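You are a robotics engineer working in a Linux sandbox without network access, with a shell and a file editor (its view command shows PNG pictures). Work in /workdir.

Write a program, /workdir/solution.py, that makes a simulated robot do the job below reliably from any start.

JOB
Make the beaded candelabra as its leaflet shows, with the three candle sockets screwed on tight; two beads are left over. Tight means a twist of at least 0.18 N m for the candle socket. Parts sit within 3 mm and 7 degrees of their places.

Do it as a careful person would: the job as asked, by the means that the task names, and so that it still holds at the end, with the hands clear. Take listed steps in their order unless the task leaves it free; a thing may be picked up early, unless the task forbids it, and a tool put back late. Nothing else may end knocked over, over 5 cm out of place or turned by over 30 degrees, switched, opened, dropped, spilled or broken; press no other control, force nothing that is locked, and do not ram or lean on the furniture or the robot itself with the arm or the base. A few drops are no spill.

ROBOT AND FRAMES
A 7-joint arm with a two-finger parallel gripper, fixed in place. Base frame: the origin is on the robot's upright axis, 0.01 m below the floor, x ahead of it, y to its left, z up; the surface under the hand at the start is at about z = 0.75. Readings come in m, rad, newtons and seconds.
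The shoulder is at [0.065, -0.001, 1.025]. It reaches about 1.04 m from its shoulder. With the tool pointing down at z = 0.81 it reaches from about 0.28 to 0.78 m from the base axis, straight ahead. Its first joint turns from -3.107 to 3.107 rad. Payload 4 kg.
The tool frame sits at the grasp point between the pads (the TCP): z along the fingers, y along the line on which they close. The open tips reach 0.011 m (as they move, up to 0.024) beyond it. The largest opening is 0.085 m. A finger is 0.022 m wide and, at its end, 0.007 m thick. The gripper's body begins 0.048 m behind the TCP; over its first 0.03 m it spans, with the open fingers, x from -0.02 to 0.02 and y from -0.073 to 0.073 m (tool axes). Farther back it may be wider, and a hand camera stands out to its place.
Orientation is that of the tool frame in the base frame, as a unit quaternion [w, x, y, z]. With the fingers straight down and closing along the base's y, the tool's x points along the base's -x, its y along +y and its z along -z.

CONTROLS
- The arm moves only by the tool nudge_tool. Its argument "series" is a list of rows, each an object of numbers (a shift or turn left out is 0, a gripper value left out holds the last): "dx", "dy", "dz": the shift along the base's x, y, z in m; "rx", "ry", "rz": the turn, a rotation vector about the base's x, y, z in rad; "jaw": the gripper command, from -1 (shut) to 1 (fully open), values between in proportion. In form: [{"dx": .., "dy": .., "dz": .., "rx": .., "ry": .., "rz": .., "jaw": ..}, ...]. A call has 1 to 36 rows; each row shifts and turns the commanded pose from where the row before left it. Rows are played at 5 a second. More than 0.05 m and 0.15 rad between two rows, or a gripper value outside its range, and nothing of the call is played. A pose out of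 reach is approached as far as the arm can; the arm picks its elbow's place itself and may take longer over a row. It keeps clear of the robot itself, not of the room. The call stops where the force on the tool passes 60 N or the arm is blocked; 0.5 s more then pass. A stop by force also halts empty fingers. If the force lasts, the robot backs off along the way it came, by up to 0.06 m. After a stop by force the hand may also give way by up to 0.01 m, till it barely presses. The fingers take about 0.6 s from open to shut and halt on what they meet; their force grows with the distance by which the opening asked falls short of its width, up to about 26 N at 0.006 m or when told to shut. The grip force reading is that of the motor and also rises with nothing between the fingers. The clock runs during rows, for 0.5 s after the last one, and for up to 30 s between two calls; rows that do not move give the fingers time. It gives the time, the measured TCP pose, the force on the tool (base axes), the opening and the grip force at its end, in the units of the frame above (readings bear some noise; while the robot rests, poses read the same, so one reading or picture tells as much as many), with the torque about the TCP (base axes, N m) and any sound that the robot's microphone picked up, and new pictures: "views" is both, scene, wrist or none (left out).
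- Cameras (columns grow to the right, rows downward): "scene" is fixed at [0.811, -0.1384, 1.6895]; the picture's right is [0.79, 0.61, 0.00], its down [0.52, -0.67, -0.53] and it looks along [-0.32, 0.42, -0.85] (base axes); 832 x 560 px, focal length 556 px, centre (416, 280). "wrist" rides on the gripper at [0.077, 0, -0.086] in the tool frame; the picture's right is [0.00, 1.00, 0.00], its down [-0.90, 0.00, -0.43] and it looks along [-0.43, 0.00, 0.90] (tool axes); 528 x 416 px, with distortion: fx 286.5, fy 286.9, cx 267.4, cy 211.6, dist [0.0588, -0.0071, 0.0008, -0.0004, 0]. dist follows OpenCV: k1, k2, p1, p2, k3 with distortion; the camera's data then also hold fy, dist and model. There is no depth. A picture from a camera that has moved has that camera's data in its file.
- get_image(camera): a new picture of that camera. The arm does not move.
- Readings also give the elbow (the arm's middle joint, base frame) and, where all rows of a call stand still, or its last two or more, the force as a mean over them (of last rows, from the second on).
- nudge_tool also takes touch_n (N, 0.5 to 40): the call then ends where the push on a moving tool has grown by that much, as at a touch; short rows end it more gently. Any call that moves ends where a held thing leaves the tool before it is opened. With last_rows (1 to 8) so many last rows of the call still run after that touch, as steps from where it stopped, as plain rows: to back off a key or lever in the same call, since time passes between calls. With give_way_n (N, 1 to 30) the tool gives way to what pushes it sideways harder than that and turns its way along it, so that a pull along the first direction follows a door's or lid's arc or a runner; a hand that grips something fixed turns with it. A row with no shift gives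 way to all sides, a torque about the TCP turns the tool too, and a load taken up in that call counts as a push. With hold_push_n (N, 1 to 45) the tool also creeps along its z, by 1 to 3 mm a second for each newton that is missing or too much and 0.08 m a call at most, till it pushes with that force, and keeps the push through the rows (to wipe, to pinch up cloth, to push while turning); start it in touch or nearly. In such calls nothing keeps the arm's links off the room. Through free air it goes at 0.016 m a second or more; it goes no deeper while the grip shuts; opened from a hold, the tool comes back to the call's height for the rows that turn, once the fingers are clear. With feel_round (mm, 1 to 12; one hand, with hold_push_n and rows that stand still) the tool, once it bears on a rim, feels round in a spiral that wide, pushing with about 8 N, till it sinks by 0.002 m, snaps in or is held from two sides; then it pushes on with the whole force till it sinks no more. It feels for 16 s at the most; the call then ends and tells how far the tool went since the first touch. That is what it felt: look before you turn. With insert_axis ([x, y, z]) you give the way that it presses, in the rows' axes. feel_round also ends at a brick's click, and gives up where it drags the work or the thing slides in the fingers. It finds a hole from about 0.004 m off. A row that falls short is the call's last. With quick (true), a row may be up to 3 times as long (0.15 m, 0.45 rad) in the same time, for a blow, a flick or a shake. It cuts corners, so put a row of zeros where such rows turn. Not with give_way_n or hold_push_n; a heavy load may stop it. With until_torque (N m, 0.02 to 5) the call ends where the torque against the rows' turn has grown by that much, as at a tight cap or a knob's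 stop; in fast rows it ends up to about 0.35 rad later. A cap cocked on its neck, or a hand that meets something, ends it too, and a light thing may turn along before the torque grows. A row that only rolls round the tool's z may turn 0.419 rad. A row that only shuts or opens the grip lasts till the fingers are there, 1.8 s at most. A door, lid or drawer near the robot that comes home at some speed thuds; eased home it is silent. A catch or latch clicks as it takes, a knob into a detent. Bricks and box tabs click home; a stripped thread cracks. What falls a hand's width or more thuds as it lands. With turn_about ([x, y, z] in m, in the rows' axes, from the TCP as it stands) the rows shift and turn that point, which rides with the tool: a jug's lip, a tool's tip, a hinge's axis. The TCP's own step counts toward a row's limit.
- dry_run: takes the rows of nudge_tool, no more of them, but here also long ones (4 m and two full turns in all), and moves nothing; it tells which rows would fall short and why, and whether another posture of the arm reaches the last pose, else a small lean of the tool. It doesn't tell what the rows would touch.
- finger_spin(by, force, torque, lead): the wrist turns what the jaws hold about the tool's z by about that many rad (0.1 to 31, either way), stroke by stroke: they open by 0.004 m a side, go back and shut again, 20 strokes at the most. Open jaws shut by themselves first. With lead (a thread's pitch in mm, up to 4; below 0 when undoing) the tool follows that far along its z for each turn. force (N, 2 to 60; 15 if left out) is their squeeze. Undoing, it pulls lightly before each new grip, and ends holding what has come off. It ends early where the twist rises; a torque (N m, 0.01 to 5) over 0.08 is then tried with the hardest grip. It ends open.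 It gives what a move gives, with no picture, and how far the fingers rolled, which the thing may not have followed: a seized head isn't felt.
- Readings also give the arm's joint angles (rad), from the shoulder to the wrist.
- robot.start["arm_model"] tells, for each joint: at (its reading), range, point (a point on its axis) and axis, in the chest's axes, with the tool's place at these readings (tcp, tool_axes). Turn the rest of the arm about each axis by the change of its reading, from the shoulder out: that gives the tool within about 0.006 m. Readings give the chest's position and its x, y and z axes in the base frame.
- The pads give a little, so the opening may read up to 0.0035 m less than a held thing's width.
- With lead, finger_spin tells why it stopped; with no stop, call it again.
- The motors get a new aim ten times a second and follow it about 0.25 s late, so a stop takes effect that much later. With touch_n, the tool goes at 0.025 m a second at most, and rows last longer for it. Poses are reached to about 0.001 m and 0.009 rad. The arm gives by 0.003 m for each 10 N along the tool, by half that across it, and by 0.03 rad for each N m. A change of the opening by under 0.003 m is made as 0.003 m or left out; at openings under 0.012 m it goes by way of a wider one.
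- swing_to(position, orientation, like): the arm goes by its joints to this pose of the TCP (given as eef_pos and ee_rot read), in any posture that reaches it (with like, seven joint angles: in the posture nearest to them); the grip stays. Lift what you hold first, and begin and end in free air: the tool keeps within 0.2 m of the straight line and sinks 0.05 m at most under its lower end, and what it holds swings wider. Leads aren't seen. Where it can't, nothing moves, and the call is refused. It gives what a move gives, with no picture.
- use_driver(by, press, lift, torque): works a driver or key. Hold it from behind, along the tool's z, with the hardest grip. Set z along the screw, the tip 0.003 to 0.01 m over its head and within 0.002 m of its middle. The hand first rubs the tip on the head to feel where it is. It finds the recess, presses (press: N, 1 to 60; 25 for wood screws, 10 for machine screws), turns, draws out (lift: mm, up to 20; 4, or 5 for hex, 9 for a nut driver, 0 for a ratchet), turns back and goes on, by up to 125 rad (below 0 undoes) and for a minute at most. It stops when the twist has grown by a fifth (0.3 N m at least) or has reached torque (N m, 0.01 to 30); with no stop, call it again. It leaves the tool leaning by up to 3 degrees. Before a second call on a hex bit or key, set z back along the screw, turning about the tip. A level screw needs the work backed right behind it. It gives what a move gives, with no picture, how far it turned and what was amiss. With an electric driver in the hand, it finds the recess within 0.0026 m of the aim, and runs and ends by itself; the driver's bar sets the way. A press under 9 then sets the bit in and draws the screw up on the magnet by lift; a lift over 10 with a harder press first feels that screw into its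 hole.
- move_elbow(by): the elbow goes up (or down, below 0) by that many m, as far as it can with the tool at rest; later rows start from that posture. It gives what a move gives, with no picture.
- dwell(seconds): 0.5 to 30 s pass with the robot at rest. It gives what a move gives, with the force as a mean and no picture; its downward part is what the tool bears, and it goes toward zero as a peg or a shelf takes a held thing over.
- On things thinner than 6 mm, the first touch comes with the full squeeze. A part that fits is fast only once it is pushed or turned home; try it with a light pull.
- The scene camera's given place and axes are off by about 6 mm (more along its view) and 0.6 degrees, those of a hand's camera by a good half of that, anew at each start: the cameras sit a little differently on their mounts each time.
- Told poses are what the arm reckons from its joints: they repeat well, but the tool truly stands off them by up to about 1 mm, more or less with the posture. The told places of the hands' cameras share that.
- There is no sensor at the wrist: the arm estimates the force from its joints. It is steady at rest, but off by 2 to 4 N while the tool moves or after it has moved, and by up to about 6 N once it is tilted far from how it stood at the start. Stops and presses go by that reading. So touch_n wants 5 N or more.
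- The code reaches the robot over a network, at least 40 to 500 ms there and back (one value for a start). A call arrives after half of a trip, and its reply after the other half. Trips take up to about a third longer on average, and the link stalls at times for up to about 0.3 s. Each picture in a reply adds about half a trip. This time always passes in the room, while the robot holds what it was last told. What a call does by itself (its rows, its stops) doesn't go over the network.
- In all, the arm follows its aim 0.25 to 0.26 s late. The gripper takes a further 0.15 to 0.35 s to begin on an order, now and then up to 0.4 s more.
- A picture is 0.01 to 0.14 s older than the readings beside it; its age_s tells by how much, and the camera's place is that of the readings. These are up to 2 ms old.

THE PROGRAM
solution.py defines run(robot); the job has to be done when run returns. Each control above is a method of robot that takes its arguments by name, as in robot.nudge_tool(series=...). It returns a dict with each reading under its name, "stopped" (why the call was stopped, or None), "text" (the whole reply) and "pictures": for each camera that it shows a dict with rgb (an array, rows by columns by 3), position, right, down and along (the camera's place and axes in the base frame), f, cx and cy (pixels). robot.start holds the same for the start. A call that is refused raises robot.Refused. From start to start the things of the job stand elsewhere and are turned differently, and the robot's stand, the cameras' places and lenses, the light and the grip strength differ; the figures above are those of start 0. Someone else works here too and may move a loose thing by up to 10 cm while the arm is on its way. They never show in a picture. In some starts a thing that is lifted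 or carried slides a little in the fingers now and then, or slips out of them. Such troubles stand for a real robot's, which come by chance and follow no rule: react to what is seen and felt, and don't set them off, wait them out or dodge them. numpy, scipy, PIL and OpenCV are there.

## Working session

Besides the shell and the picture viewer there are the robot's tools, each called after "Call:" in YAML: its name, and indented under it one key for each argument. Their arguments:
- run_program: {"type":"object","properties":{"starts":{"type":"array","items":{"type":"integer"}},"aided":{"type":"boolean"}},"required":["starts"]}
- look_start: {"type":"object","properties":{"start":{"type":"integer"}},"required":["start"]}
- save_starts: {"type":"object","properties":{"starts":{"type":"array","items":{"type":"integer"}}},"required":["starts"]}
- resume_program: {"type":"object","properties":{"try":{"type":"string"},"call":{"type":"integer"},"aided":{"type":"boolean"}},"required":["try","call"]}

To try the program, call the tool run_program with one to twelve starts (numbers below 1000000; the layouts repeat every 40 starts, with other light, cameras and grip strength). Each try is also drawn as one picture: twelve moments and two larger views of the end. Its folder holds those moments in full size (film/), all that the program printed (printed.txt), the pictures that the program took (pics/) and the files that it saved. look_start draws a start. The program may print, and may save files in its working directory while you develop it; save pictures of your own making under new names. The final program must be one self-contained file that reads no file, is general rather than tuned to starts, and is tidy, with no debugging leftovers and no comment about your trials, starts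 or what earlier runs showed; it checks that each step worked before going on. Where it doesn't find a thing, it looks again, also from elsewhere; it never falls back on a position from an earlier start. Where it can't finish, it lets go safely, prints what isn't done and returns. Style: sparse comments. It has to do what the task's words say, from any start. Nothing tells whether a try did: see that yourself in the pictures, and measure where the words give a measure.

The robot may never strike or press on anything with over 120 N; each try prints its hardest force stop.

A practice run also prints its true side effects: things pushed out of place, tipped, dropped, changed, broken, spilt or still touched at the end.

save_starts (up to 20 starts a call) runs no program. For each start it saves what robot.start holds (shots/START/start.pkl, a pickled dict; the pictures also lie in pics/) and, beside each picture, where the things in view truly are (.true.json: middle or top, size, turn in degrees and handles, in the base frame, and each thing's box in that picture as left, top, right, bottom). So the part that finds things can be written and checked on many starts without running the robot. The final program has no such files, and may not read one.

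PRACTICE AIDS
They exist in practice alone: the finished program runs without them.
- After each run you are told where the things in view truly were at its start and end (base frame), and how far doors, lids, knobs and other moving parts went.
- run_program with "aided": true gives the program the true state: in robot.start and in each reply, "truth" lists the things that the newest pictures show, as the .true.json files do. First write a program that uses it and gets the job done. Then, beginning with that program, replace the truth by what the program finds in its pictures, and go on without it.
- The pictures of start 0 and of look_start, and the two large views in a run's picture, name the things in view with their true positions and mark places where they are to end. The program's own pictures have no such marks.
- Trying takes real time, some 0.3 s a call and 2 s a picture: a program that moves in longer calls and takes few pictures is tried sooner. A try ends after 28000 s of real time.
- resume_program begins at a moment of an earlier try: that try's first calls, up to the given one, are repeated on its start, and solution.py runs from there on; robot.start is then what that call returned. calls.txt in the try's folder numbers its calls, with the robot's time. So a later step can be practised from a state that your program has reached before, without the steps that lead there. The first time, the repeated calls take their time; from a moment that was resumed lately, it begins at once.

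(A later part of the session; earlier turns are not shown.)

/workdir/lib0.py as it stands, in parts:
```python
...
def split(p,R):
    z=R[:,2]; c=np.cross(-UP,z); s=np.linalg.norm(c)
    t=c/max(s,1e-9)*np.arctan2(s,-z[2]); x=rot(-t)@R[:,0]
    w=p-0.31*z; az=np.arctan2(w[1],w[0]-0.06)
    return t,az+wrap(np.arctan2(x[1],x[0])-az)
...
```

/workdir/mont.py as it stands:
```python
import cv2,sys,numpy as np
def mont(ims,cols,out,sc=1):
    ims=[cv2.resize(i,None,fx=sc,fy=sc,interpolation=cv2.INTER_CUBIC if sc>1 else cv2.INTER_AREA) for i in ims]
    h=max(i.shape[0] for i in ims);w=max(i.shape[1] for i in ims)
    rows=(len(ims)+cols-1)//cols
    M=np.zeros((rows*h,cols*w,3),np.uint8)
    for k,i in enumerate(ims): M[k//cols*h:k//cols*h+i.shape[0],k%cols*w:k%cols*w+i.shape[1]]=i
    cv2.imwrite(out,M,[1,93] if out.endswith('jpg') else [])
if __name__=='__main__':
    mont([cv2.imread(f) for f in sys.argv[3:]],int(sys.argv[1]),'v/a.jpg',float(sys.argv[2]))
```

View /workdir/v/a.jpg

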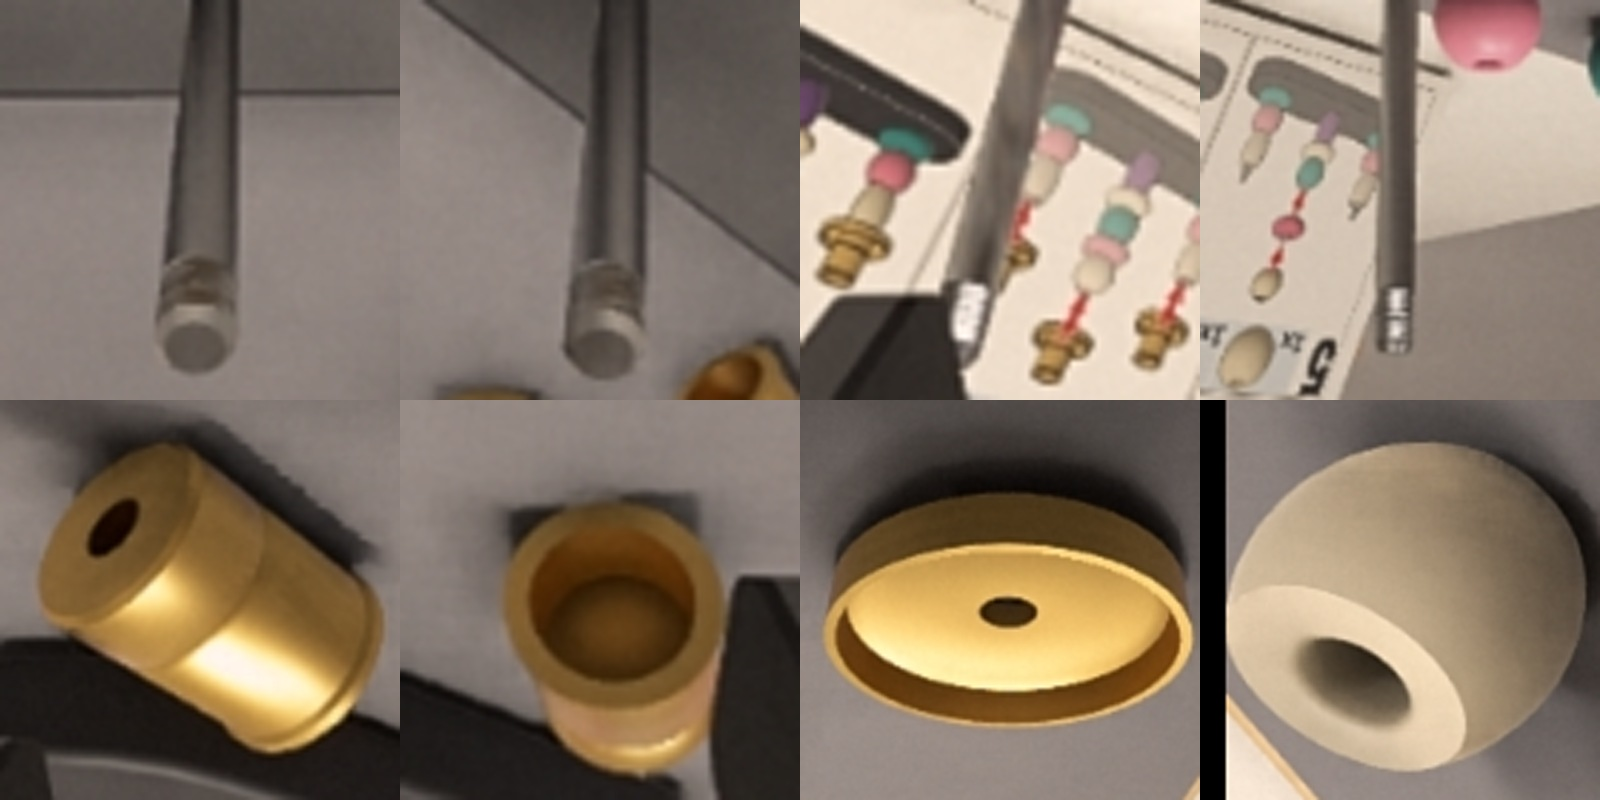

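```bash
cd /workdir; mkdir -p src; cat > src/p1_geom.py <<'E'
"""Builds the beaded candelabra: threads beads and drip pans on the rods and screws the sockets on."""
import cv2
import numpy as np
from scipy import ndimage
from scipy.spatial.transform import Rotation

UP = np.array([0.0, 0.0, 1.0])
norm = np.linalg.norm


def rot(vector):
    return Rotation.from_rotvec(vector).as_matrix()


def rotvec(matrix):
    return Rotation.from_matrix(matrix).as_rotvec()


def unit(vector):
    return vector / max(norm(vector), 1e-12)


def wrap(angle):
    return (angle + np.pi) % (2 * np.pi) - np.pi


def heading(yaw):
    return np.array([np.cos(yaw), np.sin(yaw), 0.0])


def yaw_of(vector):
    return np.arctan2(vector[1], vector[0])


def arc(a, b):
    """Rotation vector of the shortest turn from direction a to direction b."""
    cross = np.cross(a, b)
    about = cross if norm(cross) > 1e-9 else np.cross(a, [0.6, 0.8, 0.1])
    return unit(about) * np.arctan2(norm(cross), a @ b)

E
cat > t3.py <<'E'
exec(open('src/p1_geom.py').read())
import pickle,json,collections
np.set_printoptions(suppress=True,precision=2,linewidth=200)
def proj(w,P):
    Q=(P-w['position'])@np.array([w['right'],w['down'],w['along']]).T
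    return cv2.projectPoints(Q.reshape(-1,3),np.zeros(3),np.zeros(3),np.array([[w['f'],0,w['cx']],[0,w['fy'],w['cy']],[0,0,1]]),w['dist'])[0][:,0]
S=collections.defaultdict(list); ims=[]
for i in range(40):
    d=pickle.load(open(f'shots/{i}/start.pkl','rb')); w=d['pictures']['wrist']; im=cv2.GaussianBlur(w['rgb'].astype('f4'),(0,0),0.7)
    T=json.load(open(f'shots/{i}/pics/000_scene.true.json'))['things']
    B=[t for t in T if 'bead' in t['name']]
    yaw=collections.Counter(t['yaw'] for t in B).most_common(1)[0][0]
    c=np.mean([t['centre'] for t in B],0); z=np.median([t['foot_top_z'][0] for t in B])
    u=heading(np.radians(yaw)); v=np.cross(UP,u); m=c+0.25*u; m[2]=z
    def samp(P):
        p=np.round(proj(w,P)).astype(int); ok=(p[:,0]>=0)&(p[:,0]<528)&(p[:,1]>2)&(p[:,1]<416)&((p[:,1]<255)|(abs(p[:,0]-265)<80))
        return im[p[ok,1],p[ok,0]]
    r=np.random.uniform(-1,1,(2000,2))
    M=samp(m+r[:,:1]*u*.33+r[:,1:]*v*.13)
    if len(M)<50: continue
    mat=np.median(M,0); g=mat.mean()/mat
    S['matraw'].append(np.r_[mat/mat.mean(),mat.mean()][None])
    def add(n,C):
        if len(C): S[n].append(cv2.cvtColor((C*g)[None].astype('f4'),cv2.COLOR_RGB2HSV)[0]/[1,1,mat.mean()])
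    add('mat',M); add('table',samp(m+r[:,:1]*u*.33+(r[:,1:]*.01-.205)*v))
    for t in T:
        a=np.random.uniform(0,6.3,60); rad=t['size'][0]*(.33 if 'socket' not in t['name'] else .2)
        add(t['name'].split()[0],samp(np.array(t['centre'])+rad*np.c_[np.cos(a),np.sin(a),0*a]))
    ims.append(w['rgb'][...,::-1])
for k,v in S.items():
    v=np.vstack(v); print(k,len(v)); print(np.percentile(v,[1,5,25,50,75,95,99],axis=0).T)
from mont import mont
mont(ims[8:38],6,'v/a.jpg',0.6)
E
python3 t3.py
```

```text
matraw 40
[[  0.97   1.01   1.03   1.05   1.07   1.08   1.09]
 [  0.98   0.98   0.98   0.98   0.99   1.     1.  ]
 [  0.92   0.93   0.95   0.97   0.99   1.     1.04]
 [102.29 105.93 117.42 125.36 130.48 142.22 146.02]]
mat 56032
[[ 10.91  32.32 157.09 210.09 236.49 339.66 350.93]
 [  0.     0.     0.01   0.01   0.02   0.41   0.63]
 [  0.32   0.55   0.87   1.01   1.09   1.34   1.82]]
table 37677
[[ 32.08  47.08  69.35  76.26  84.1  101.82 145.81]
 [  0.03   0.03   0.04   0.05   0.05   0.09   0.35]
 [  0.67   1.04   1.57   1.68   1.77   1.86   1.91]]
teal 4402
[[175.4  176.67 177.51 178.07 178.63 179.54 180.4 ]
 [  0.25   0.43   0.53   0.59   0.62   0.64   0.71]
 [  0.45   0.7    1.04   1.18   1.29   1.39   1.47]]
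pink 4403
[[339.93 342.15 344.15 345.23 346.39 348.12 350.28]
 [  0.22   0.28   0.33   0.36   0.38   0.41   0.47]
 [  0.78   1.07   1.47   1.7    1.83   1.93   1.97]]
cream 6515
[[37.9  41.1  45.89 50.2  54.32 65.99 83.71]
 [ 0.08  0.09  0.13  0.15  0.18  0.22  0.29]
 [ 0.6   0.84  1.25  1.57  1.75  1.91  1.97]]
drip 3591
[[ 36.52  38.28  40.31  41.88  45.45  72.28 164.36]
 [  0.07   0.14   0.49   0.57   0.59   0.63   0.68]
 [  0.66   0.88   1.14   1.35   1.66   1.97   2.09]]
purple 1500
[[270.2  272.75 274.1  275.1  276.21 278.64 280.18]
 [  0.16   0.27   0.36   0.39   0.41   0.52   0.6 ]
 [  0.35   0.52   0.69   0.83   1.02   1.28   1.36]]
candle 2804
[[35.87 38.9  40.69 41.84 43.67 59.36 80.17]
 [ 0.12  0.24  0.53  0.57  0.59  0.61  0.65]
 [ 0.68  0.96  1.15  1.3   1.48  1.84  2.08]]
```

View /workdir/v/a.jpg

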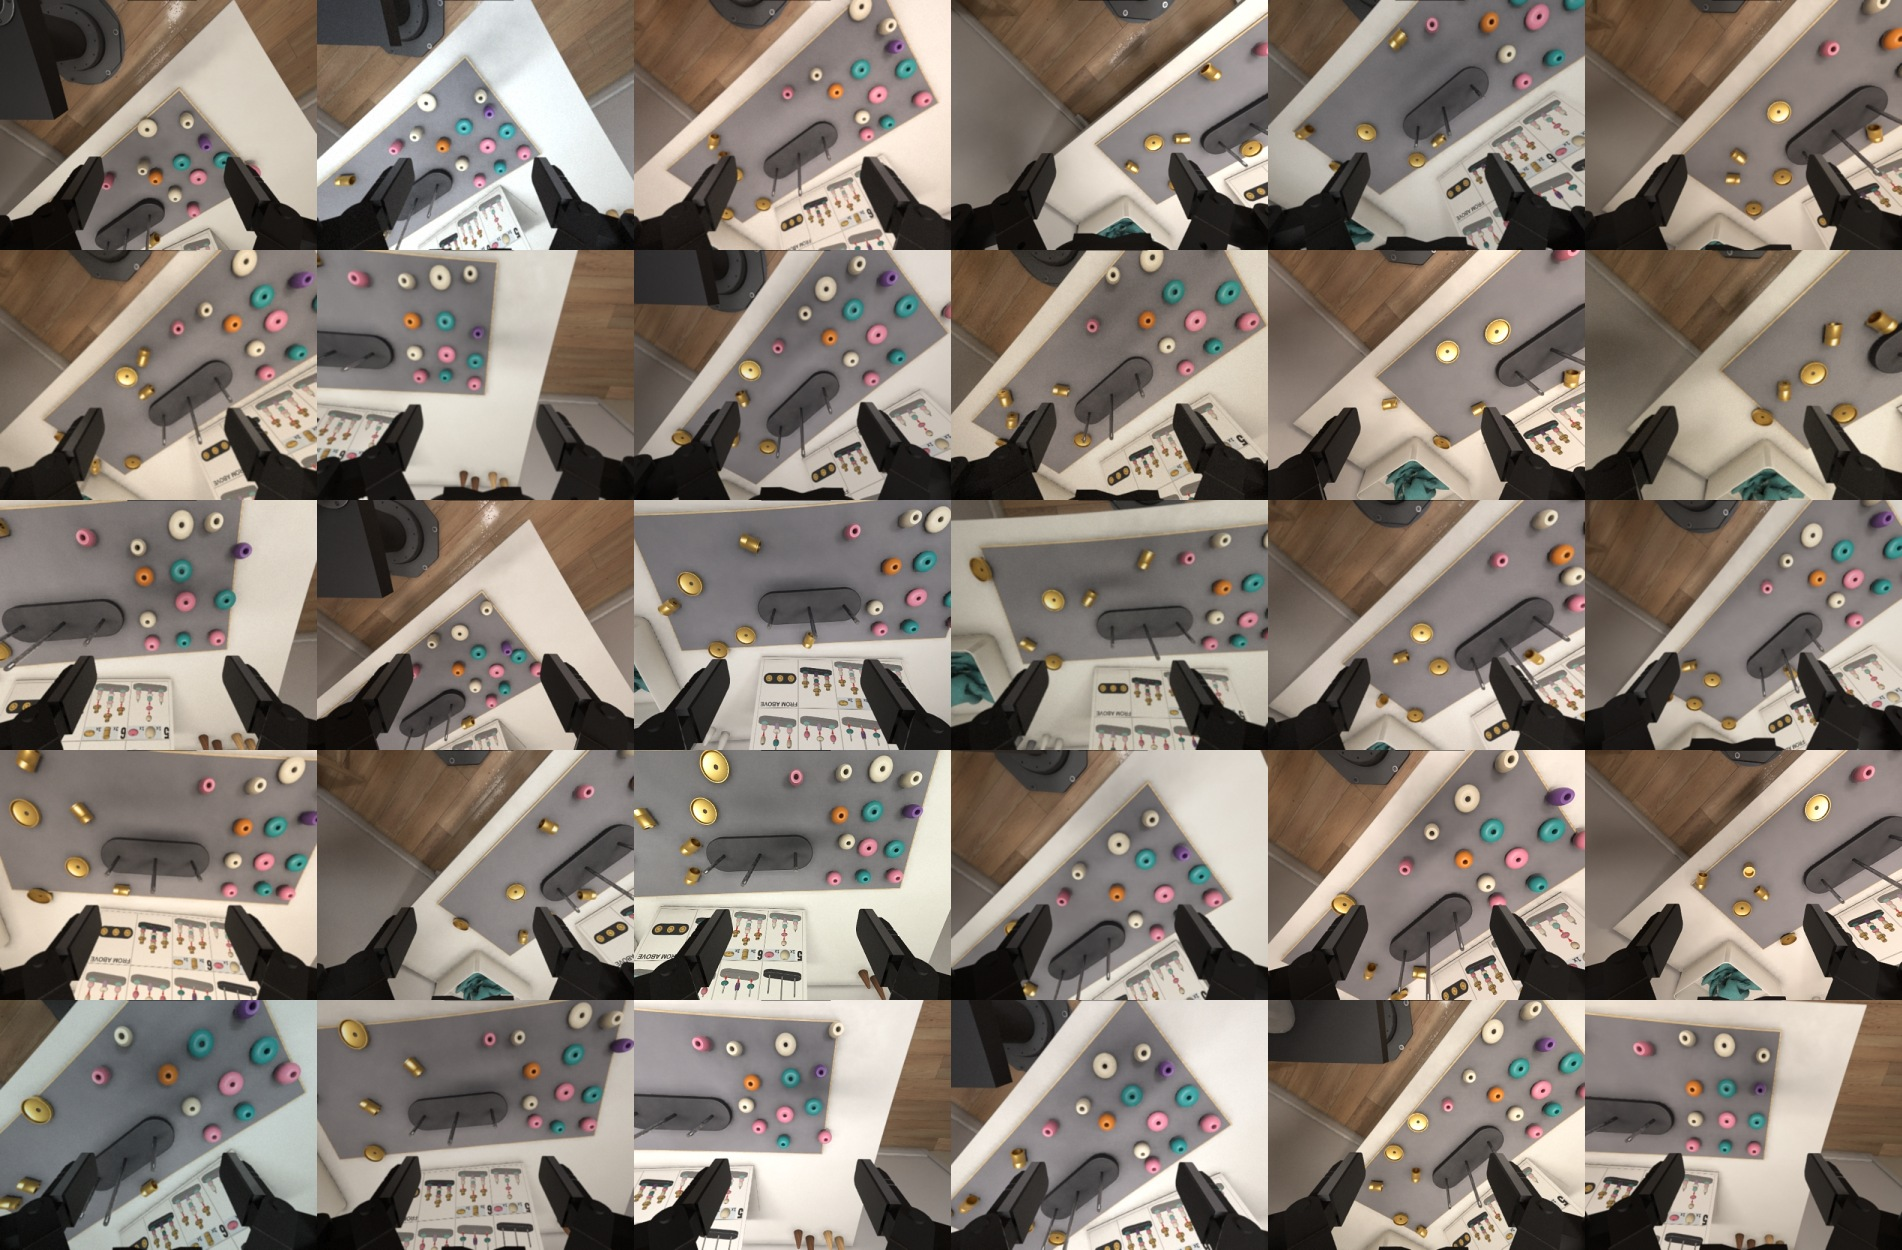

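```bash
cd /workdir; cat > src/p2_model.py <<'E'

# ---------------------------------------------------------------- the kit

def lathe(profile, centre=(0, 0), count=48):
    """Points of a round body from its (radius, height) profile in mm."""
    angles = np.linspace(0, 2 * np.pi, count, endpoint=False)
    return np.array([[centre[0] + r * np.cos(a), centre[1] + r * np.sin(a), z]
                     for r, z in profile for a in angles]) / 1000


def box(x, y, z):
    return np.array([[a, b, c] for a in x for b in y for c in z])


class Shape:
    """Convex pieces for the silhouette, and circles (radius, height, facing) round its dark holes."""

    def __init__(self, name, pieces, holes=()):
        self.name, self.pieces, self.holes = name, pieces, holes
        self.points = np.vstack(pieces)
        self.radius = norm(self.points[:, :2], axis=1).max()
        self.height = np.ptp(self.points[:, 2])


def bead_shape(name, radius, height, end_radius):
    last = np.arccos(end_radius / radius)
    profile = [(radius * np.cos(a), height / 2 * np.sin(a) / np.sin(last)) for a in np.linspace(-last, last, 21)]
    return Shape(name, [lathe(profile)], [(4.5, height / 2, 1), (4.5, -height / 2, -1)])


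ROD_PITCH = 0.09
ROD_TOPS = (0.124, 0.174, 0.124)
PLATE = 0.016
BALL = bead_shape("ball", 18, 32, 8.2)
BARREL = bead_shape("barrel", 14, 38, 9.5)
SAUCER = bead_shape("saucer", 22, 17, 9)
PAN = Shape("drip pan", [lathe([(8, -6), (27, -3), (27, 6)])], [(4.5, -3, 1), (4.5, -6, -1)])
SOCKET = Shape("socket", [lathe([(11.5, -18.5), (12.5, -17.5), (12.5, -4)]), lathe([(13, -4), (13, 16)]),
                          lathe([(14, 16), (14, 18.5)])], [(4, -18.5, -1)])
BASE = Shape("base", [np.vstack([lathe([(42, 0), (42, PLATE * 1000)], (x, 0)) for x in (-88, 88)])]
             + [lathe([(4, PLATE * 1000), (4, top * 1000 - 1.5), (2.7, top * 1000)], ((i - 1) * ROD_PITCH * 1000, 0))
                for i, top in enumerate(ROD_TOPS)])
MAT_SIZE = np.array([0.73, 0.32, 0.01])
MAT = Shape("mat", [box((-0.5, 0.5), (-0.5, 0.5), (0,)) * MAT_SIZE])


class Body:
    def __init__(self, shape, colour, pos, rotation=np.eye(3)):
        self.shape, self.colour = shape, colour
        self.pos, self.rot = np.array(pos, float), np.array(rotation, float)

    def __str__(self):
        return f"{self.colour} {self.shape.name}"

    @property
    def axis(self):
        return self.rot[:, 2]

    def copy(self):
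        return Body(self.shape, self.colour, self.pos, self.rot)

    def world(self, points):
        return np.asarray(points) @ self.rot.T + self.pos

    def local(self, points):
        return (points - self.pos) @ self.rot


def finger_reach(width):
    """How far the finger tips stand beyond the TCP at this opening."""
    return np.sqrt(0.0572 ** 2 - (width / 2 - 0.0049) ** 2) - 0.0325


def finger_pieces(width):
    tip, half = finger_reach(width), width / 2
    pad = np.vstack([box((-0.011, 0.011), (half, half + 0.0075), (tip,)),
                     box((-0.011, 0.011), (half, half + 0.015), (tip - 0.038,))])
    joint = box((-0.014, 0.014), (half + 0.002, half + 0.02), (tip - 0.036, tip - 0.05))
    outer = np.vstack([joint, box((-0.014, 0.014), (half + 0.02, half + 0.032), (tip - 0.05,)),
                       box((-0.014, 0.014), (0.04, 0.05 + 0.55 * half), (-0.075,))])
    inner = np.vstack([box((-0.02, 0.02), (half + 0.002, half + 0.014), (tip - 0.039,)),
                       box((-0.02, 0.02), (0.006, 0.02), (-0.075,))])
    return [piece * [1, side, 1] for side in (-1, 1) for piece in (pad, outer, inner)]

E
cat > src/p3_vision.py <<'E'

# ---------------------------------------------------------------- pictures

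# hue range in degrees and saturation range, after balancing the picture on the grey mat
COLOURS = {"teal": (160, 195, 0.25, 1), "purple": (255, 295, 0.18, 1), "pink": (325, 360, 0.17, 1),
           "orange": (15, 33, 0.5, 1), "gold": (33, 62, 0.34, 1), "cream": (34, 68, 0.085, 0.31)}


def sample(image, px):
    px = np.asarray(px, np.float32)
    if px.ndim == 2:
        return sample(image, px[None])[0] if len(px) else np.zeros((0,) + image.shape[2:])
    return cv2.remap(image, px[..., 0], px[..., 1], cv2.INTER_LINEAR)


def fill_hull(mask, px, value=1):
    corners = cv2.convexHull(np.round(np.clip(px, -4000, 4000) * 16).astype(np.int32))
    cv2.fillConvexPoly(mask, corners, value, shift=4)


class Mount:
    """What is learnt about a camera: its offset from the told pose and its white balance."""

    def __init__(self):
        self.offset = np.zeros(6)
        self.gain = np.ones(3, np.float32)


class View:
    def __init__(self, picture, mount, tool=None, width=None):
        self.rgb, self.mount, self.tool, self.width = picture["rgb"], mount, tool, width
        self.told_pos = np.array(picture["position"])
        self.told_rot = rot(rotvec(np.column_stack([picture[k] for k in ("right", "down", "along")])))
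        self.focal = np.array([picture["f"], picture.get("fy", picture["f"])])
        self.centre = np.array([picture["cx"], picture["cy"]]) - 0.5
        self.dist = np.array(picture.get("dist", np.zeros(5)))
        self.jitter = np.zeros(6)
        self.refresh()

    def place(self):
        offset = self.mount.offset + self.jitter
        self.pos, self.rot = self.told_pos + self.told_rot @ offset[:3], self.told_rot @ rot(offset[3:])

    def refresh(self):
        self.place()
        image = cv2.GaussianBlur(self.rgb.astype(np.float32) * self.mount.gain, (0, 0), 0.6)
        self.hsv = cv2.cvtColor(image, cv2.COLOR_RGB2HSV)
        self.image = image @ np.float32([[0.33, 1.2, 0.6], [0.33, -1.2, 0.6], [0.33, 0, -1.2]])
        self.masks = {}
        free = np.ones(self.rgb.shape[:2], np.uint8)
        if self.tool is not None:
            for piece in finger_pieces(self.width):
                fill_hull(free, self.project(self.tool.world(piece)), 0)
        self.free = cv2.erode(free, np.ones((7, 7), np.uint8), borderValue=0).astype(np.float32)

    def project(self, points):
        local = (points - self.pos) @ self.rot
        x, y = np.moveaxis(local[..., :2] / np.maximum(local[..., 2:], 1e-3), -1, 0)
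        k1, k2, p1, p2, k3 = self.dist
        r2 = np.minimum(x * x + y * y, 2.0)
        scale = 1 + r2 * (k1 + r2 * (k2 + r2 * k3)) + np.clip(2 * p1 * y + 2 * p2 * x, -0.1, 0.1)
        return np.stack([x * scale + p2 * r2, y * scale + p1 * r2], -1) * self.focal + self.centre

    def mask(self, colour):
        if colour not in self.masks:
            low, high, pale, rich = COLOURS[colour]
            hue, saturation, value = np.moveaxis(self.hsv, -1, 0)
            found = (hue >= low) & (hue <= high) & (saturation >= pale) & (saturation <= rich) & (value > 30)
            self.masks[colour] = found.astype(np.float32)
        return self.masks[colour]

    def cover(self, bodies):
        mask = np.zeros(self.free.shape, np.uint8)
        for body in bodies:
            for piece in body.shape.pieces:
                fill_hull(mask, self.project(body.world(piece)))
        return mask


def outline(body, view, count=60):
    """Points on the body's silhouette, with their outward normals in the picture."""
    hulls = []
    for piece in body.shape.pieces:
        points = body.world(piece)
        flat = (points - view.pos) @ view.rot
        flat = (flat[:, :2] / np.maximum(flat[:, 2:], 1e-3) * view.focal).astype(np.float32)
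        order = cv2.convexHull(flat, returnPoints=False)[:, 0]
        order = np.r_[order, order[0]]
        hulls.append((points[order], flat[order]))
    lengths = [np.r_[0, np.cumsum(norm(np.diff(flat, axis=0), axis=1))] for _, flat in hulls]
    spacing = np.clip(max(length[-1] for length in lengths) / count, 2, 5)
    spots, normals = [], []
    for (points, flat), length in zip(hulls, lengths):
        at = np.linspace(0, length[-1], int(np.clip(length[-1] / spacing, 8, 400)), endpoint=False)

        def along(values, shift=0.0):
            return np.column_stack([np.interp((at + shift) % length[-1], length, v) for v in values.T])

        keep, here = np.ones(len(at), bool), along(flat)
        for _, other in hulls:
            if other is not flat:
                keep &= [cv2.pointPolygonTest(other, tuple(p), False) < 0 for p in here]
        tangent = view.project(along(points, 0.7)) - view.project(along(points, -0.7))
        spots.append(along(points)[keep])
        normals.append((tangent[:, ::-1] * [1, -1] / (norm(tangent, axis=1)[:, None] + 1e-9))[keep])
    return np.vstack(spots), np.vstack(normals)


def hole_outline(body, view):
    for radius, height, facing in body.shape.holes:
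        if facing * unit(view.pos - body.pos) @ body.axis > 0.45:
            points = body.world(lathe([(radius, height)], count=20))
            px = view.project(points)
            tangent = np.roll(px, facing, 0) - np.roll(px, -facing, 0)
            return points, tangent[:, ::-1] * [1, -1] / (norm(tangent, axis=1)[:, None] + 1e-9)
    return np.zeros((0, 3)), np.zeros((0, 2))


def find_edges(view, px, normals, reach, colour):
    """Offset along each normal to the edge of a region of this colour (or of a dark one), and its weight."""
    steps = np.arange(-reach - 2.5, reach + 2.6, 0.5)
    line = px[:, None] + steps[:, None] * normals[:, None]
    side = (normals[:, ::-1] * [1, -1])[:, None]
    profile = sum(sample(view.image, line + k * side) for k in (-0.8, 0, 0.8)) / 3
    slope = np.gradient(profile, 0.5, axis=1)
    if colour in COLOURS:
        strength = norm(slope, axis=2)
        member = sample(view.mask(colour), line)
        gate = np.maximum(member[:, :-10], member[:, 2:-8]) * (1.03 - np.minimum(member[:, 10:], member[:, 8:-2]))
    else:
        strength = np.maximum(slope[..., 0], 0)
        gate = np.clip(2 - norm(profile[:, 1:-9, 1:], axis=2) / 15, 0, 1)
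    before, middle, after = strength[:, 4:-6], strength[:, 5:-5], strength[:, 6:-4]
    merit = np.sqrt(middle) * gate * (middle >= before) * (middle > after) * np.exp(-0.5 * (steps[5:-5] / reach) ** 2)
    best = np.arange(len(px)), merit.argmax(1)
    a, b, c = before[best], middle[best], after[best]
    offset = steps[5:-5][best[1]] + np.clip(0.25 * (a - c) / np.minimum(a - 2 * b + c, -1e-6), -0.5, 0.5)
    return offset, np.clip((b - 2) / 8, 0, 1) * np.minimum(gate[best], 1) * (merit[best] > 0)


def observe(body, view, reach, free, holes=True):
    """Edge measurements of a body: points, pixel gradients, offsets in pixels and weights."""
    parts = [outline(body, view) + (body.colour,)] + ([hole_outline(body, view) + ("dark",)] if holes else [])
    found = [(np.zeros((0, 3)), np.zeros((0, 3)), np.zeros(0), np.zeros(0))]
    for points, normals, colour in parts:
        px = view.project(points)
        seen = sample(free, px) > 0.99
        if seen.any():
            points, normals, px = points[seen], normals[seen], px[seen]
            gradient = ((view.project(points + 1e-4 * np.eye(3)[:, None]) - px) * normals).sum(2).T / 1e-4
            found.append((points, gradient) + find_edges(view, px, normals, reach, colour))
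    return [np.concatenate(column) for column in zip(*found)]


def adjust(bodies, views, reaches, freedom, others=(), calibrate=False, holes=True):
    """Fits body poses to the edges in the views, and with calibrate the camera mount as well.

    freedom holds the expected error of each pose: shift and turn in the base frame, as six deviations
    or as a covariance matrix."""
    size = 6 * len(bodies)
    freedom = np.asarray(freedom, float)
    stiffness = np.linalg.inv(np.diag(freedom ** 2) if freedom.ndim == 1 else freedom)
    camera = np.r_[np.repeat([4e-3, 8e-3] if calibrate else [1e-7, 1e-7], 3),
                   np.tile(np.repeat([2e-4, 4e-4] if len(views) > 1 else [1e-7, 1e-7], 3), len(views))]
    prior = np.diag(np.r_[np.zeros(size), camera ** -2.0])
    prior[:size, :size] = np.kron(np.eye(len(bodies)), stiffness)
    moved = np.zeros(len(prior))
    if calibrate:
        moved[size:size + 6] = views[0].mount.offset
    frees = [view.free * (1 - cv2.dilate(view.cover(others), np.ones((5, 5), np.uint8))) if others else view.free
             for view in views]
    for reach in reaches:
        blocks = []
        for j, view in enumerate(views):
            for i, body in enumerate(bodies):
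                points, gradient, offset, weight = observe(body, view, reach, frees[j], holes)
                if len(points):
                    own = np.hstack([gradient, np.cross(points - body.pos, gradient)])
                    eye = -np.hstack([gradient @ view.rot, np.cross(points - view.pos, gradient) @ view.rot])
                    index = np.r_[6 * i:6 * i + 6, size:size + 6, size + 6 * j + 6:size + 6 * j + 12]
                    blocks.append((index, np.hstack([own, eye, eye]), offset, weight))
        step = np.zeros(len(prior))
        for scale in (reach, reach / 2, reach / 4, reach / 4):
            matrix, vector = prior.copy(), -prior @ moved
            for index, jacobian, offset, weight in blocks:
                trust = weight / (1 + ((offset - jacobian @ step[index]) / scale) ** 2) ** 2 / 0.7 ** 2
                matrix[np.ix_(index, index)] += (jacobian.T * trust) @ jacobian
                vector[index] += (jacobian.T * trust) @ offset
            step = np.linalg.solve(matrix, vector)
        moved += step
        for body, change in zip(bodies, step.reshape(-1, 6)):
            body.pos, body.rot = body.pos + change[:3], rot(change[3:]) @ body.rot
        if calibrate:
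            views[0].mount.offset = moved[size:size + 6].copy()
        for view, jitter in zip(views, moved[size + 6:].reshape(-1, 6)):
            view.jitter = jitter
            view.place()

E
cat > dev.py <<'E'
import glob,pickle,json,time,sys
for f in sorted(glob.glob('/workdir/src/p*.py')): exec(compile(open(f).read(),f,'exec'))
from mont import mont
np.set_printoptions(suppress=True,precision=4,linewidth=200)
def q2R(q): return Rotation.from_quat([q[1],q[2],q[3],q[0]]).as_matrix()
def mkview(l,mount): return View(l['pictures']['wrist'],mount,Body(None,None,l['eef_pos'],q2R(l['ee_rot'])),l['grip_width'])
def draw(view,bodies,sc=2,free=True):
    im=cv2.resize(view.rgb[...,::-1],None,fx=sc,fy=sc,interpolation=cv2.INTER_CUBIC)
    if free:
        c,_=cv2.findContours(cv2.resize(view.free,None,fx=sc,fy=sc).astype('u1'),cv2.RETR_LIST,cv2.CHAIN_APPROX_NONE); cv2.drawContours(im,c,-1,(255,0,0),1)
    for b in bodies:
        for P in (outline(b,view)[0],hole_outline(b,view)[0]):
            for p in (view.project(P)+.5)*sc-.5:
                if abs(p).max()<1e4: cv2.circle(im,(int(p[0]*16),int(p[1]*16)),12,(0,255,0),-1,cv2.LINE_AA,4)
    return im
def crop(view,bodies,r=None,out=300):
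    b=bodies[0]; c=view.project(b.pos); r=r or int(0.04/norm(b.pos-view.pos)*290)
    sc=max(1,int(round(out/2/r))); im=draw(view,bodies,sc)
    return cv2.resize(cv2.getRectSubPix(im,(2*r*sc,2*r*sc),tuple(np.clip(c,0,[527,415])*sc)),(out,out))
E
cat > t4.py <<'E'
from dev import *
L=pickle.load(open('runs/004_start1/log.pkl','rb'))
m=Mount(); mat=np.median(L[0]['pictures']['wrist']['rgb'][150:250,160:300].reshape(-1,3),0); m.gain=(mat.mean()/mat).astype('f4')
V=[mkview(l,m) for l in L]
T=json.load(open('shots/1/pics/000_scene.true.json'))['things']
B=[]
for t in T:
    n=t['name'].split()
    if n[-1]=='bead': B.append(Body(dict(ball=BALL,barrel=BARREL,saucer=SAUCER)[n[1]],n[0],t['centre']))
    elif n[-1]=='pan': B.append(Body(PAN,'gold',t['centre']))
P0=[b.pos.copy() for b in B]
t=time.time()
adjust(B,V[:29],[8,6,4,2,2,2],[.003]*3+[1e-4]*3,calibrate=True,holes=False)
print(time.time()-t,m.offset*1000)
print(np.std([v.jitter for v in V],0)*1000)
for b,p in zip(B,P0): print(b,np.round((b.pos-p)*1000,2),round(b.pos[2]-b.shape.height/2,4))
S=[]
for c in ([0.448,0.243,0.77],[0.382,0.235,0.77]):
    best=None
    for y in np.arange(0,6.28,0.1):
        b=Body(SOCKET,'gold',c,rot(arc(UP,heading(y))))
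        sc=sum((np.exp(-o[2]**2/2)*o[3]).sum() for o in [observe(b,v,3,v.free) for v in V[9:16]])
        if best is None or sc>best[0]: best=sc,b
    S.append(best[1])
base=Body(BASE,'dark',[0.423,0.377,0.757],rot([0,0,np.radians(-43)]))
adjust(B+S+[base],V[:26],[4,3,2,2],[.003]*3+[1e-4,1e-4,.1],calibrate=True,holes=False)
print(base.pos,rotvec(base.rot),[(s.pos,s.axis) for s in S])
pickle.dump((m.offset,m.gain,[v.jitter for v in V],[(b.shape.name,b.colour,b.pos,b.rot) for b in B+S+[base]]),open('cal1.pkl','wb'))
mont([draw(V[i],B+S+[base]) for i in (13,24)],2,'v/a.jpg',0.9)
E
python3 t4.py
```

```text
1.8633882999420166 [ 4.0478 -2.256  -0.2321  3.7935 -3.1328 -3.1419]
[0.1889 0.1876 0.1619 0.2717 0.2124 0.1247]
teal saucer [-0.12  0.52  0.9 ] 0.7574
pink ball [-0.04  1.11  0.14] 0.7571
cream barrel [-0.73  0.39  0.49] 0.7575
gold drip pan [ 0.53  0.15 -0.79] 0.7562
purple barrel [-0.23  1.12  0.53] 0.7575
cream saucer [-0.27  0.93  0.97] 0.7575
teal ball [ 0.04  0.57 -0.08] 0.7569
pink saucer [-0.46  0.31  0.98] 0.7575
cream ball [-0.27  0.65  0.03] 0.757
gold drip pan [ 0.66 -0.01 -3.06] 0.7539
teal saucer [-0.66  1.28  0.73] 0.7572
pink ball [-0.36  1.38  0.22] 0.7572
cream barrel [-0.27  0.57 -0.07] 0.7569
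gold drip pan [-0.49  0.55 -1.53] 0.7555
[0.4231 0.3776 0.7583] [ 0.     -0.     -0.7482] [(array([0.448 , 0.2434, 0.7702]), array([-0.5071,  0.8619, -0.    ])), (array([0.3815, 0.2353, 0.7704]), array([-0.0891, -0.996 , -0.    ]))]
```

View /workdir/v/a.jpg

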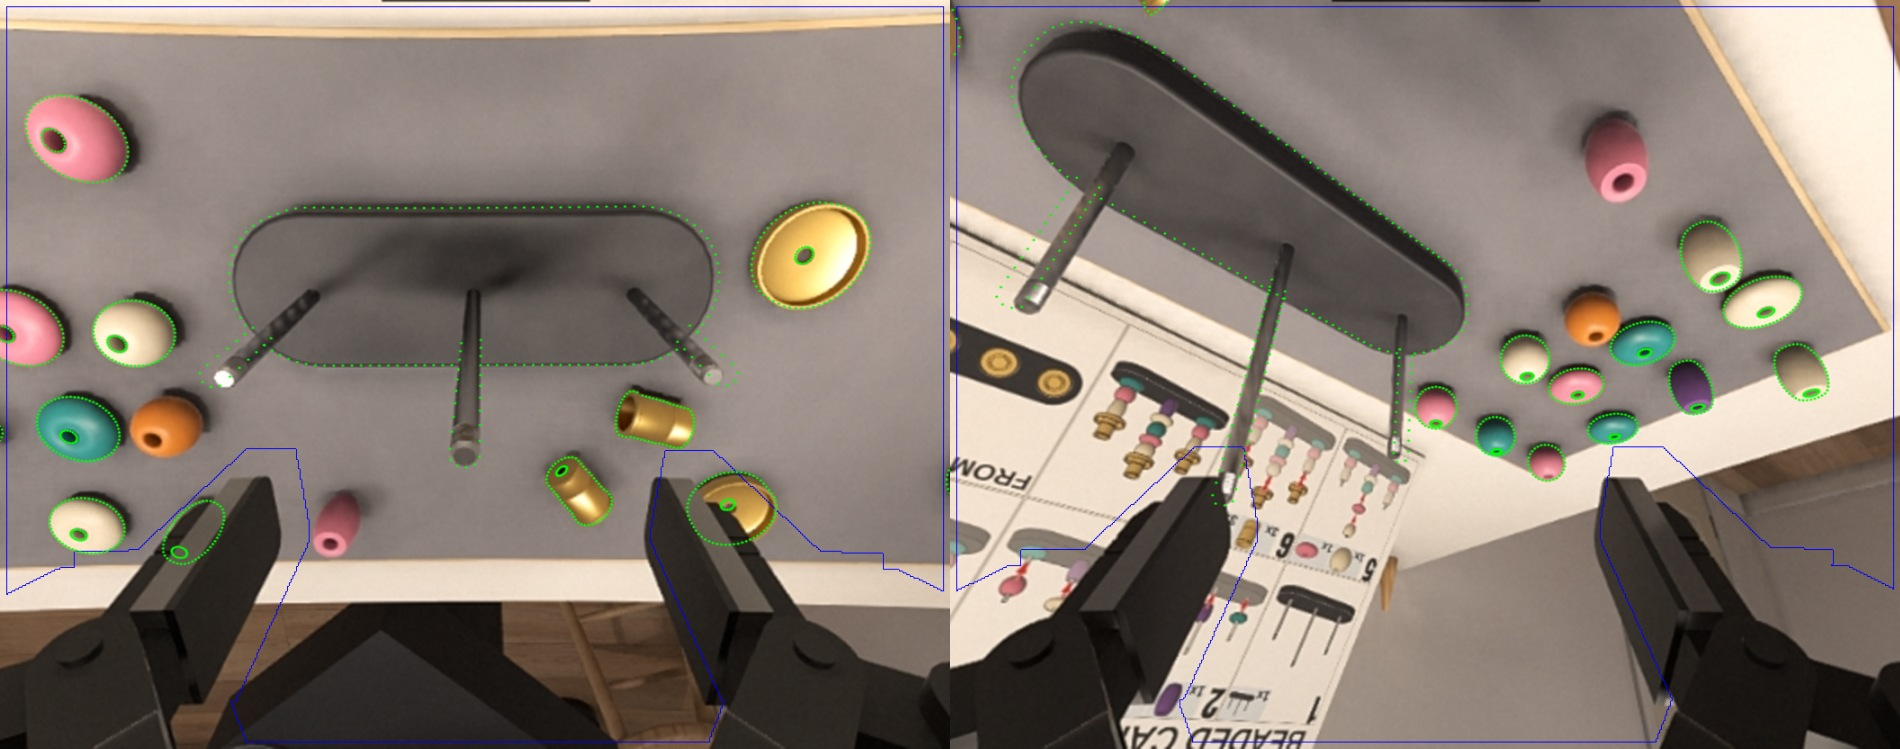

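```bash
cd /workdir; cat > t5.py <<'E'
from dev import *
from scipy.optimize import least_squares
L=pickle.load(open('runs/004_start1/log.pkl','rb'))
m=Mount(); m.offset,m.gain,J,BB=pickle.load(open('cal1.pkl','rb'))
V=[mkview(l,m) for l in L]
def sup(name,r,h,e,p,hr):
    z=np.sin(np.linspace(-np.pi/2,np.pi/2,25)); b=1/(1-(e/r)**p)**(1/p)
    return Shape(name,[lathe(list(zip(r*(1-abs(z/b)**p)**(1/p),z*h/2)))],[(hr,h/2,1),(hr,-h/2,-1)])
F={'ball':(lambda p:sup('ball',*p,4.5),[18,32,8.2,2]),'barrel':(lambda p:sup('barrel',*p,4.5),[14,38,9.5,2]),'saucer':(lambda p:sup('saucer',*p,4.5),[22,17,9,2]),
'drip pan':(lambda p:Shape('drip pan',[lathe([(8,-6),(p[0],p[1]),(p[2],6)])],[(4.5,-3,1)]),[26,-3,27]),
'socket':(lambda p:Shape('socket',[lathe([(p[0]-1,-p[3]),(p[0],1-p[3]),(p[0],-4)]),lathe([(p[1],-4),(p[1],16)]),lathe([(p[2],p[4]),(p[2],p[3])])],[(4,-18.5,-1)]),[12.5,13,14,18.5,16]),
'base':(lambda p:Shape('base',[np.vstack([lathe([(p[0],0),(p[0],p[1])],(x,0)) for x in(-p[2],p[2])])]+[lathe([(p[3],p[1]),(p[3],t-1.5),(2.7,t)],((i-1)*p[4],0)) for i,t in enumerate((p[5],p[6],p[5]))]),[40,16,87,4,85,124,174]),
'mat':(lambda p:Shape('mat',[box((-.5,.5),(-.5,.5),(0,))*np.r_[p,0]/1000]),[730,320])}
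P={k:np.array(v[1],float) for k,v in F.items()}
B=[Body(F[n][0](P[n]),c,p,R) for n,c,p,R in BB]
base=B[-1]; base.pos[2]=0.7572
mat=Body(MAT,'dark',base.world([0,-0.05,0]),base.rot)
adjust([mat],V,[20,10,5,3,3],[.02,.02,1e-6,1e-6,1e-6,.05]); print(base.local(mat.pos),rotvec(mat.rot@base.rot.T))
def sd(b,v,px):
    H=[cv2.convexHull(v.project(b.world(p)).astype('f4')) for p in b.shape.pieces]
    return np.array([min(-cv2.pointPolygonTest(h,tuple(q),True) for h in H) for q in px])
for it in range(5):
    for n in F:
        if n=='mat': continue
        O=[]
        for b in B:
            if b.shape.name!=n: continue
            for v in V[:27 if n=='socket' else 30]:
                if norm(v.pos-b.pos)>(0.3 if n!='base' else .4): continue
                pts,nr=outline(b,v); px=v.project(pts); ok=sample(v.free,px)>.99
                if ok.sum()<10: continue
                o,w=find_edges(v,px[ok],nr[ok],3 if it<2 else 1.5,b.colour); q=(px[ok]+o[:,None]*nr[ok])[w>.5]
                if len(q): O.append((b,v,q))
        def res(p):
            s=F[n][0](p); return np.concatenate([sd(Body(s,0,b.pos,b.rot),v,q) for b,v,q in O])
        r=least_squares(res,P[n],loss='cauchy',f_scale=.4,diff_step=3e-3,max_nfev=8); P[n]=r.x
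        if it==4: print(n,r.x.round(2),np.median(abs(r.fun)).round(3),len(r.fun))
        for b in B:
            if b.shape.name==n: b.shape=F[n][0](P[n])
    adjust(B[-3:-1],V[:27],[2,2],[.003]*3+[.1]*3,holes=False)
    adjust([base],V,[3,2],[.003,.003,1e-6,1e-6,1e-6,.1])
    adjust(B[:-3],V[:29],[2,2,2],[.003]*3+[1e-4]*3,calibrate=True,holes=False)
print(m.offset*1000,base.pos)
for b in B: print(b,b.pos,round(b.pos[2]-b.shape.height/2,4),b.axis)
# holes
for n in ('ball','barrel','saucer','drip pan','socket'):
    bs=[b for b in B if b.shape.name==n]; r,z,f=bs[0].shape.holes[0]
    for it in range(4):
        A=[];y=[]
        for b in bs:
            b.shape.holes=[(r,z,f)]
            for v in V[:27 if n=='socket' else 30]:
                pts,nr=hole_outline(b,v)
                if not len(pts) or norm(v.pos-b.pos)>.3: continue
                px=v.project(pts)
                if sample(v.free,px).min()<.99: continue
                o,w=find_edges(v,px,nr,2,'dark')
                d=pts-b.world([0,0,z/1000]); d/=norm(d,axis=1)[:,None]
                A+=list(np.c_[((v.project(pts+d*1e-3)-px)*nr).sum(1),((v.project(pts+b.axis*1e-3)-px)*nr).sum(1)][w>.3]); y+=list(o[w>.3])
        A=np.array(A);y=np.array(y)
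        if len(y)<5: break
        s=least_squares(lambda x:A@x-y,[0,0],loss='cauchy',f_scale=.4); r+=s.x[0]; z+=s.x[1]
    print(n,'hole',r,z,len(y),np.median(abs(s.fun)))
# mat
D=[]
for v in V:
    p,g,o,w=observe(mat,v,4,v.free)
    for pp,gg,oo,ww in zip(mat.local(p),g@mat.rot,o,w):
        k=0 if abs(abs(pp[0])-.365)<1e-5 else 1
        if ww>.8: D.append((k*2+(pp[k]>0),gg[k],gg[2],oo))
D=np.array(D); A=np.c_[np.eye(4)[D[:,0].astype(int)]*D[:,1:2],D[:,2]]/1000
print('mat',least_squares(lambda x:A@x-D[:,3],np.zeros(5),loss='cauchy',f_scale=.4).x,mat.pos)
pickle.dump((m.offset,m.gain,[v.jitter for v in V],[(b.shape.name,b.colour,b.pos,b.rot) for b in B]),open('cal2.pkl','wb'))
mont([crop(V[27],[B[13]],out=450),crop(V[26],[B[14]],out=450),crop(V[26],[B[15]],out=450),crop(V[22],[B[10]],out=450)],4,'v/a.jpg')
E
time python3 t5.py
```

```text
[-0.001  -0.0451  0.    ] [0.     0.     0.0006]
ball [17.86 30.   10.37  2.06] 0.184 585
barrel [13.93 38.28  9.99  2.  ] 0.208 553
saucer [21.77 19.28  6.13  2.2 ] 0.157 1060
drip pan [26.5  -0.65 27.31] 0.432 189
socket [13.51 13.55 14.34 17.21 15.12] 0.228 143
base [ 41.6   20.35  85.2    3.74  85.33 125.22 174.85] 0.244 2444
[ 4.0516 -2.1611 -0.0907  3.9944 -3.0563 -3.7827] [0.4228 0.3778 0.7572]
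teal saucer [0.1727 0.6012 0.7656] 0.756 [0. 0. 1.]
pink ball [0.3379 0.555  0.773 ] 0.758 [ 0. -0.  1.]
cream barrel [0.0662 0.4983 0.7762] 0.757 [-0. -0.  1.]
gold drip pan [0.5641 0.2674 0.7599] 0.7539 [ 0. -0.  1.]
purple barrel [0.1378 0.518  0.7761] 0.7569 [ 0. -0.  1.]
cream saucer [0.1218 0.4358 0.7654] 0.7558 [0. 0. 1.]
teal ball [0.2819 0.6044 0.7728] 0.7578 [-0. -0.  1.]
pink saucer [0.2215 0.5332 0.7656] 0.756 [-0.  0.  1.]
cream ball [0.2707 0.4876 0.7729] 0.7579 [-0. -0.  1.]
gold drip pan [0.5817 0.06   0.7603] 0.7543 [-0.  0.  1.]
teal saucer [0.1853 0.478  0.7652] 0.7555 [-0. -0.  1.]
pink ball [0.2255 0.6572 0.7732] 0.7582 [ 0. -0.  1.]
cream barrel [0.1788 0.3865 0.7758] 0.7567 [-0.  0.  1.]
gold drip pan [0.4437 0.1471 0.761 ] 0.755 [-0.  0.  1.]
gold socket [0.4474 0.2444 0.77  ] 0.7528 [-0.5058  0.8626  0.0106]
gold socket [0.3815 0.2358 0.7701] 0.7529 [-0.09   -0.9959  0.0036]
dark base [0.4228 0.3778 0.7572] 0.6698 [-0.  0.  1.]
ball hole 4.654548488086363 15.520875007830194 40 0.06597545476072865
barrel hole 4.308271377183004 17.900714083906873 56 0.26310075019802726
saucer hole 4.545450053374457 7.815856283859745 114 0.17024558331506934
drip pan hole 4.46840555157597 -0.497623528260264 17 0.05234990817491316
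socket hole 4 -18.5 0 0.05234990817491316
mat [-0.8827  1.0631 -1.0971  1.229  -0.6775] [0.3917 0.3452 0.7572]/workdir/t5.py:7: RuntimeWarning: invalid value encountered in scalar power
  z=np.sin(np.linspace(-np.pi/2,np.pi/2,25)); b=1/(1-(e/r)**p)**(1/p)

real	0m18.137s
user	0m19.322s
sys	0m0.510s
```

View /workdir/v/a.jpg

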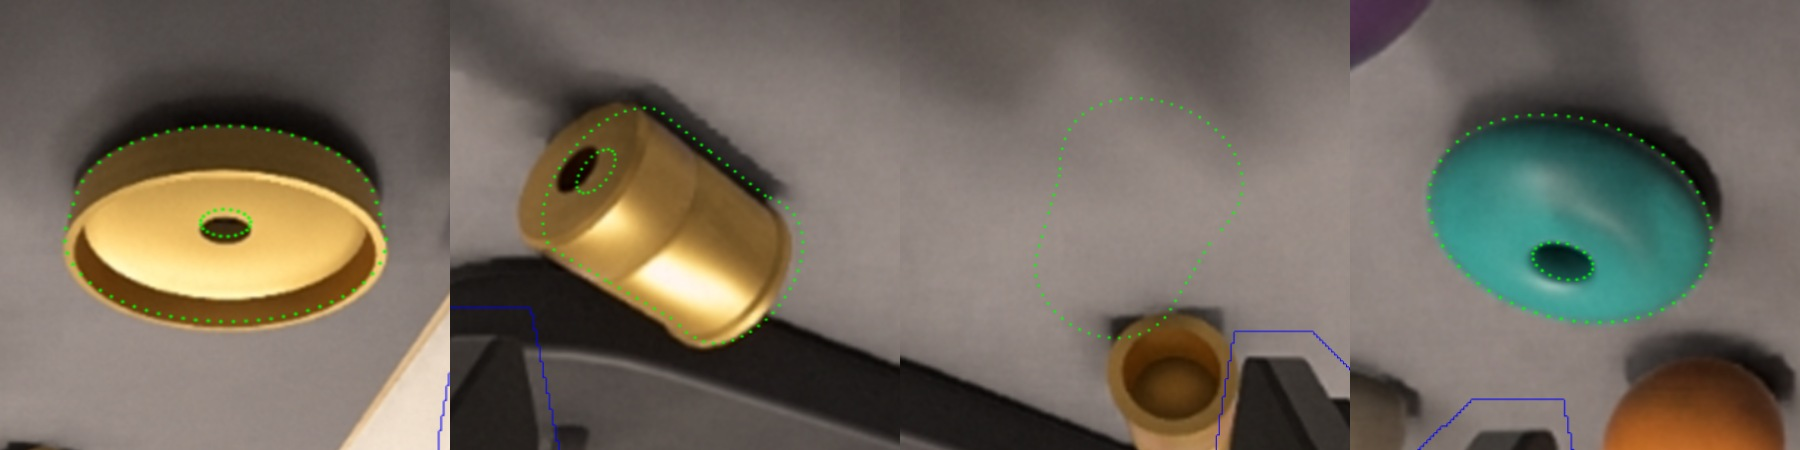

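```bash
cd /workdir; python3 - <<'E'
s=open('t5.py').read()
s=s.replace("V=[mkview(l,m) for l in L]","L3=pickle.load(open('runs/003_start1/log.pkl','rb'))\nL[:4]=L3[-4:]\nV=[mkview(l,m) for l in L]")
s=s.replace("sup('ball',*p,4.5),[18,32,8.2,2]","sup('ball',p[0],p[1],p[2],2,4.5),[18,32,8.2]").replace("sup('saucer',*p,4.5),[22,17,9,2]","sup('saucer',p[0],p[1],p[2],p[3],4.5),[22,17,11,2.2]")
s=s.replace("[lathe([(8,-6),(p[0],p[1]),(p[2],6)])],[(4.5,-3,1)]),[26,-3,27]","[lathe([(p[0],-p[1]),(p[2],p[1])])],[(4.5,-3,1)]),[26.5,6,27]")
s=s.replace("27 if n","26 if n").replace("V[:27],[2,2]","V[:26],[2,2]").replace("base=B[-1];","for b in B:\n    if b.shape.name=='drip pan': b.pos[2]=.763\nbase=B[-1];")
s=s.replace("crop(V[26],[B[14]],out=450),crop(V[26],[B[15]],out=450)","crop(V[3],[B[14]],out=450),crop(V[3],[B[15]],out=450)")
open('t5.py','w').write(s)
E
python3 t5.py 2>&1 | grep -v "^teal\|^pink\|^cream"
```

```text
[-0.0012 -0.0453  0.    ] [0.     0.     0.0005]
ball [17.88 30.32 10.14] 0.196 593
barrel [13.92 38.32  9.95  2.  ] 0.215 559
saucer [21.75 19.44  6.1   2.2 ] 0.158 1057
drip pan [25.81  4.97 27.25] 0.135 593
socket [13.35 13.42 14.34 18.45 16.43] 0.178 732
base [ 41.64  19.89  85.16   3.83  85.3  124.95 174.23] 0.253 2917
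[ 4.2053 -2.3135  0.1415  3.4979 -3.3712 -3.6487] [0.4228 0.3778 0.7572]
gold drip pan [0.5638 0.2675 0.7632] 0.7583 [ 0. -0.  1.]
purple barrel [0.1379 0.518  0.7761] 0.7569 [-0. -0.  1.]
gold drip pan [0.5821 0.059  0.762 ] 0.7571 [-0. -0.  1.]
gold drip pan [0.4435 0.1467 0.7632] 0.7582 [0. 0. 1.]
gold socket [0.4478 0.2437 0.7699] 0.7515 [-0.5057  0.8626  0.0115]
gold socket [0.3813 0.235  0.77  ] 0.7515 [-0.0894 -0.996  -0.0045]
dark base [0.4228 0.3778 0.7572] 0.6701 [-0.  0.  1.]
ball hole 4.652408007432457 15.45485517656565 40 0.07211800366641472
barrel hole 4.392774020660299 17.998517603932697 59 0.25494019962347814
saucer hole 4.543074611913781 7.8126570173798315 115 0.17324700923968728
drip pan hole 4.433798249083397 -1.8402744676271157 65 0.0830642687578855
socket hole 4 -18.5 0 0.0830642687578855
mat [-0.5189  1.1514 -0.9365  1.4032 -0.8223] [0.3914 0.3452 0.7572]
```

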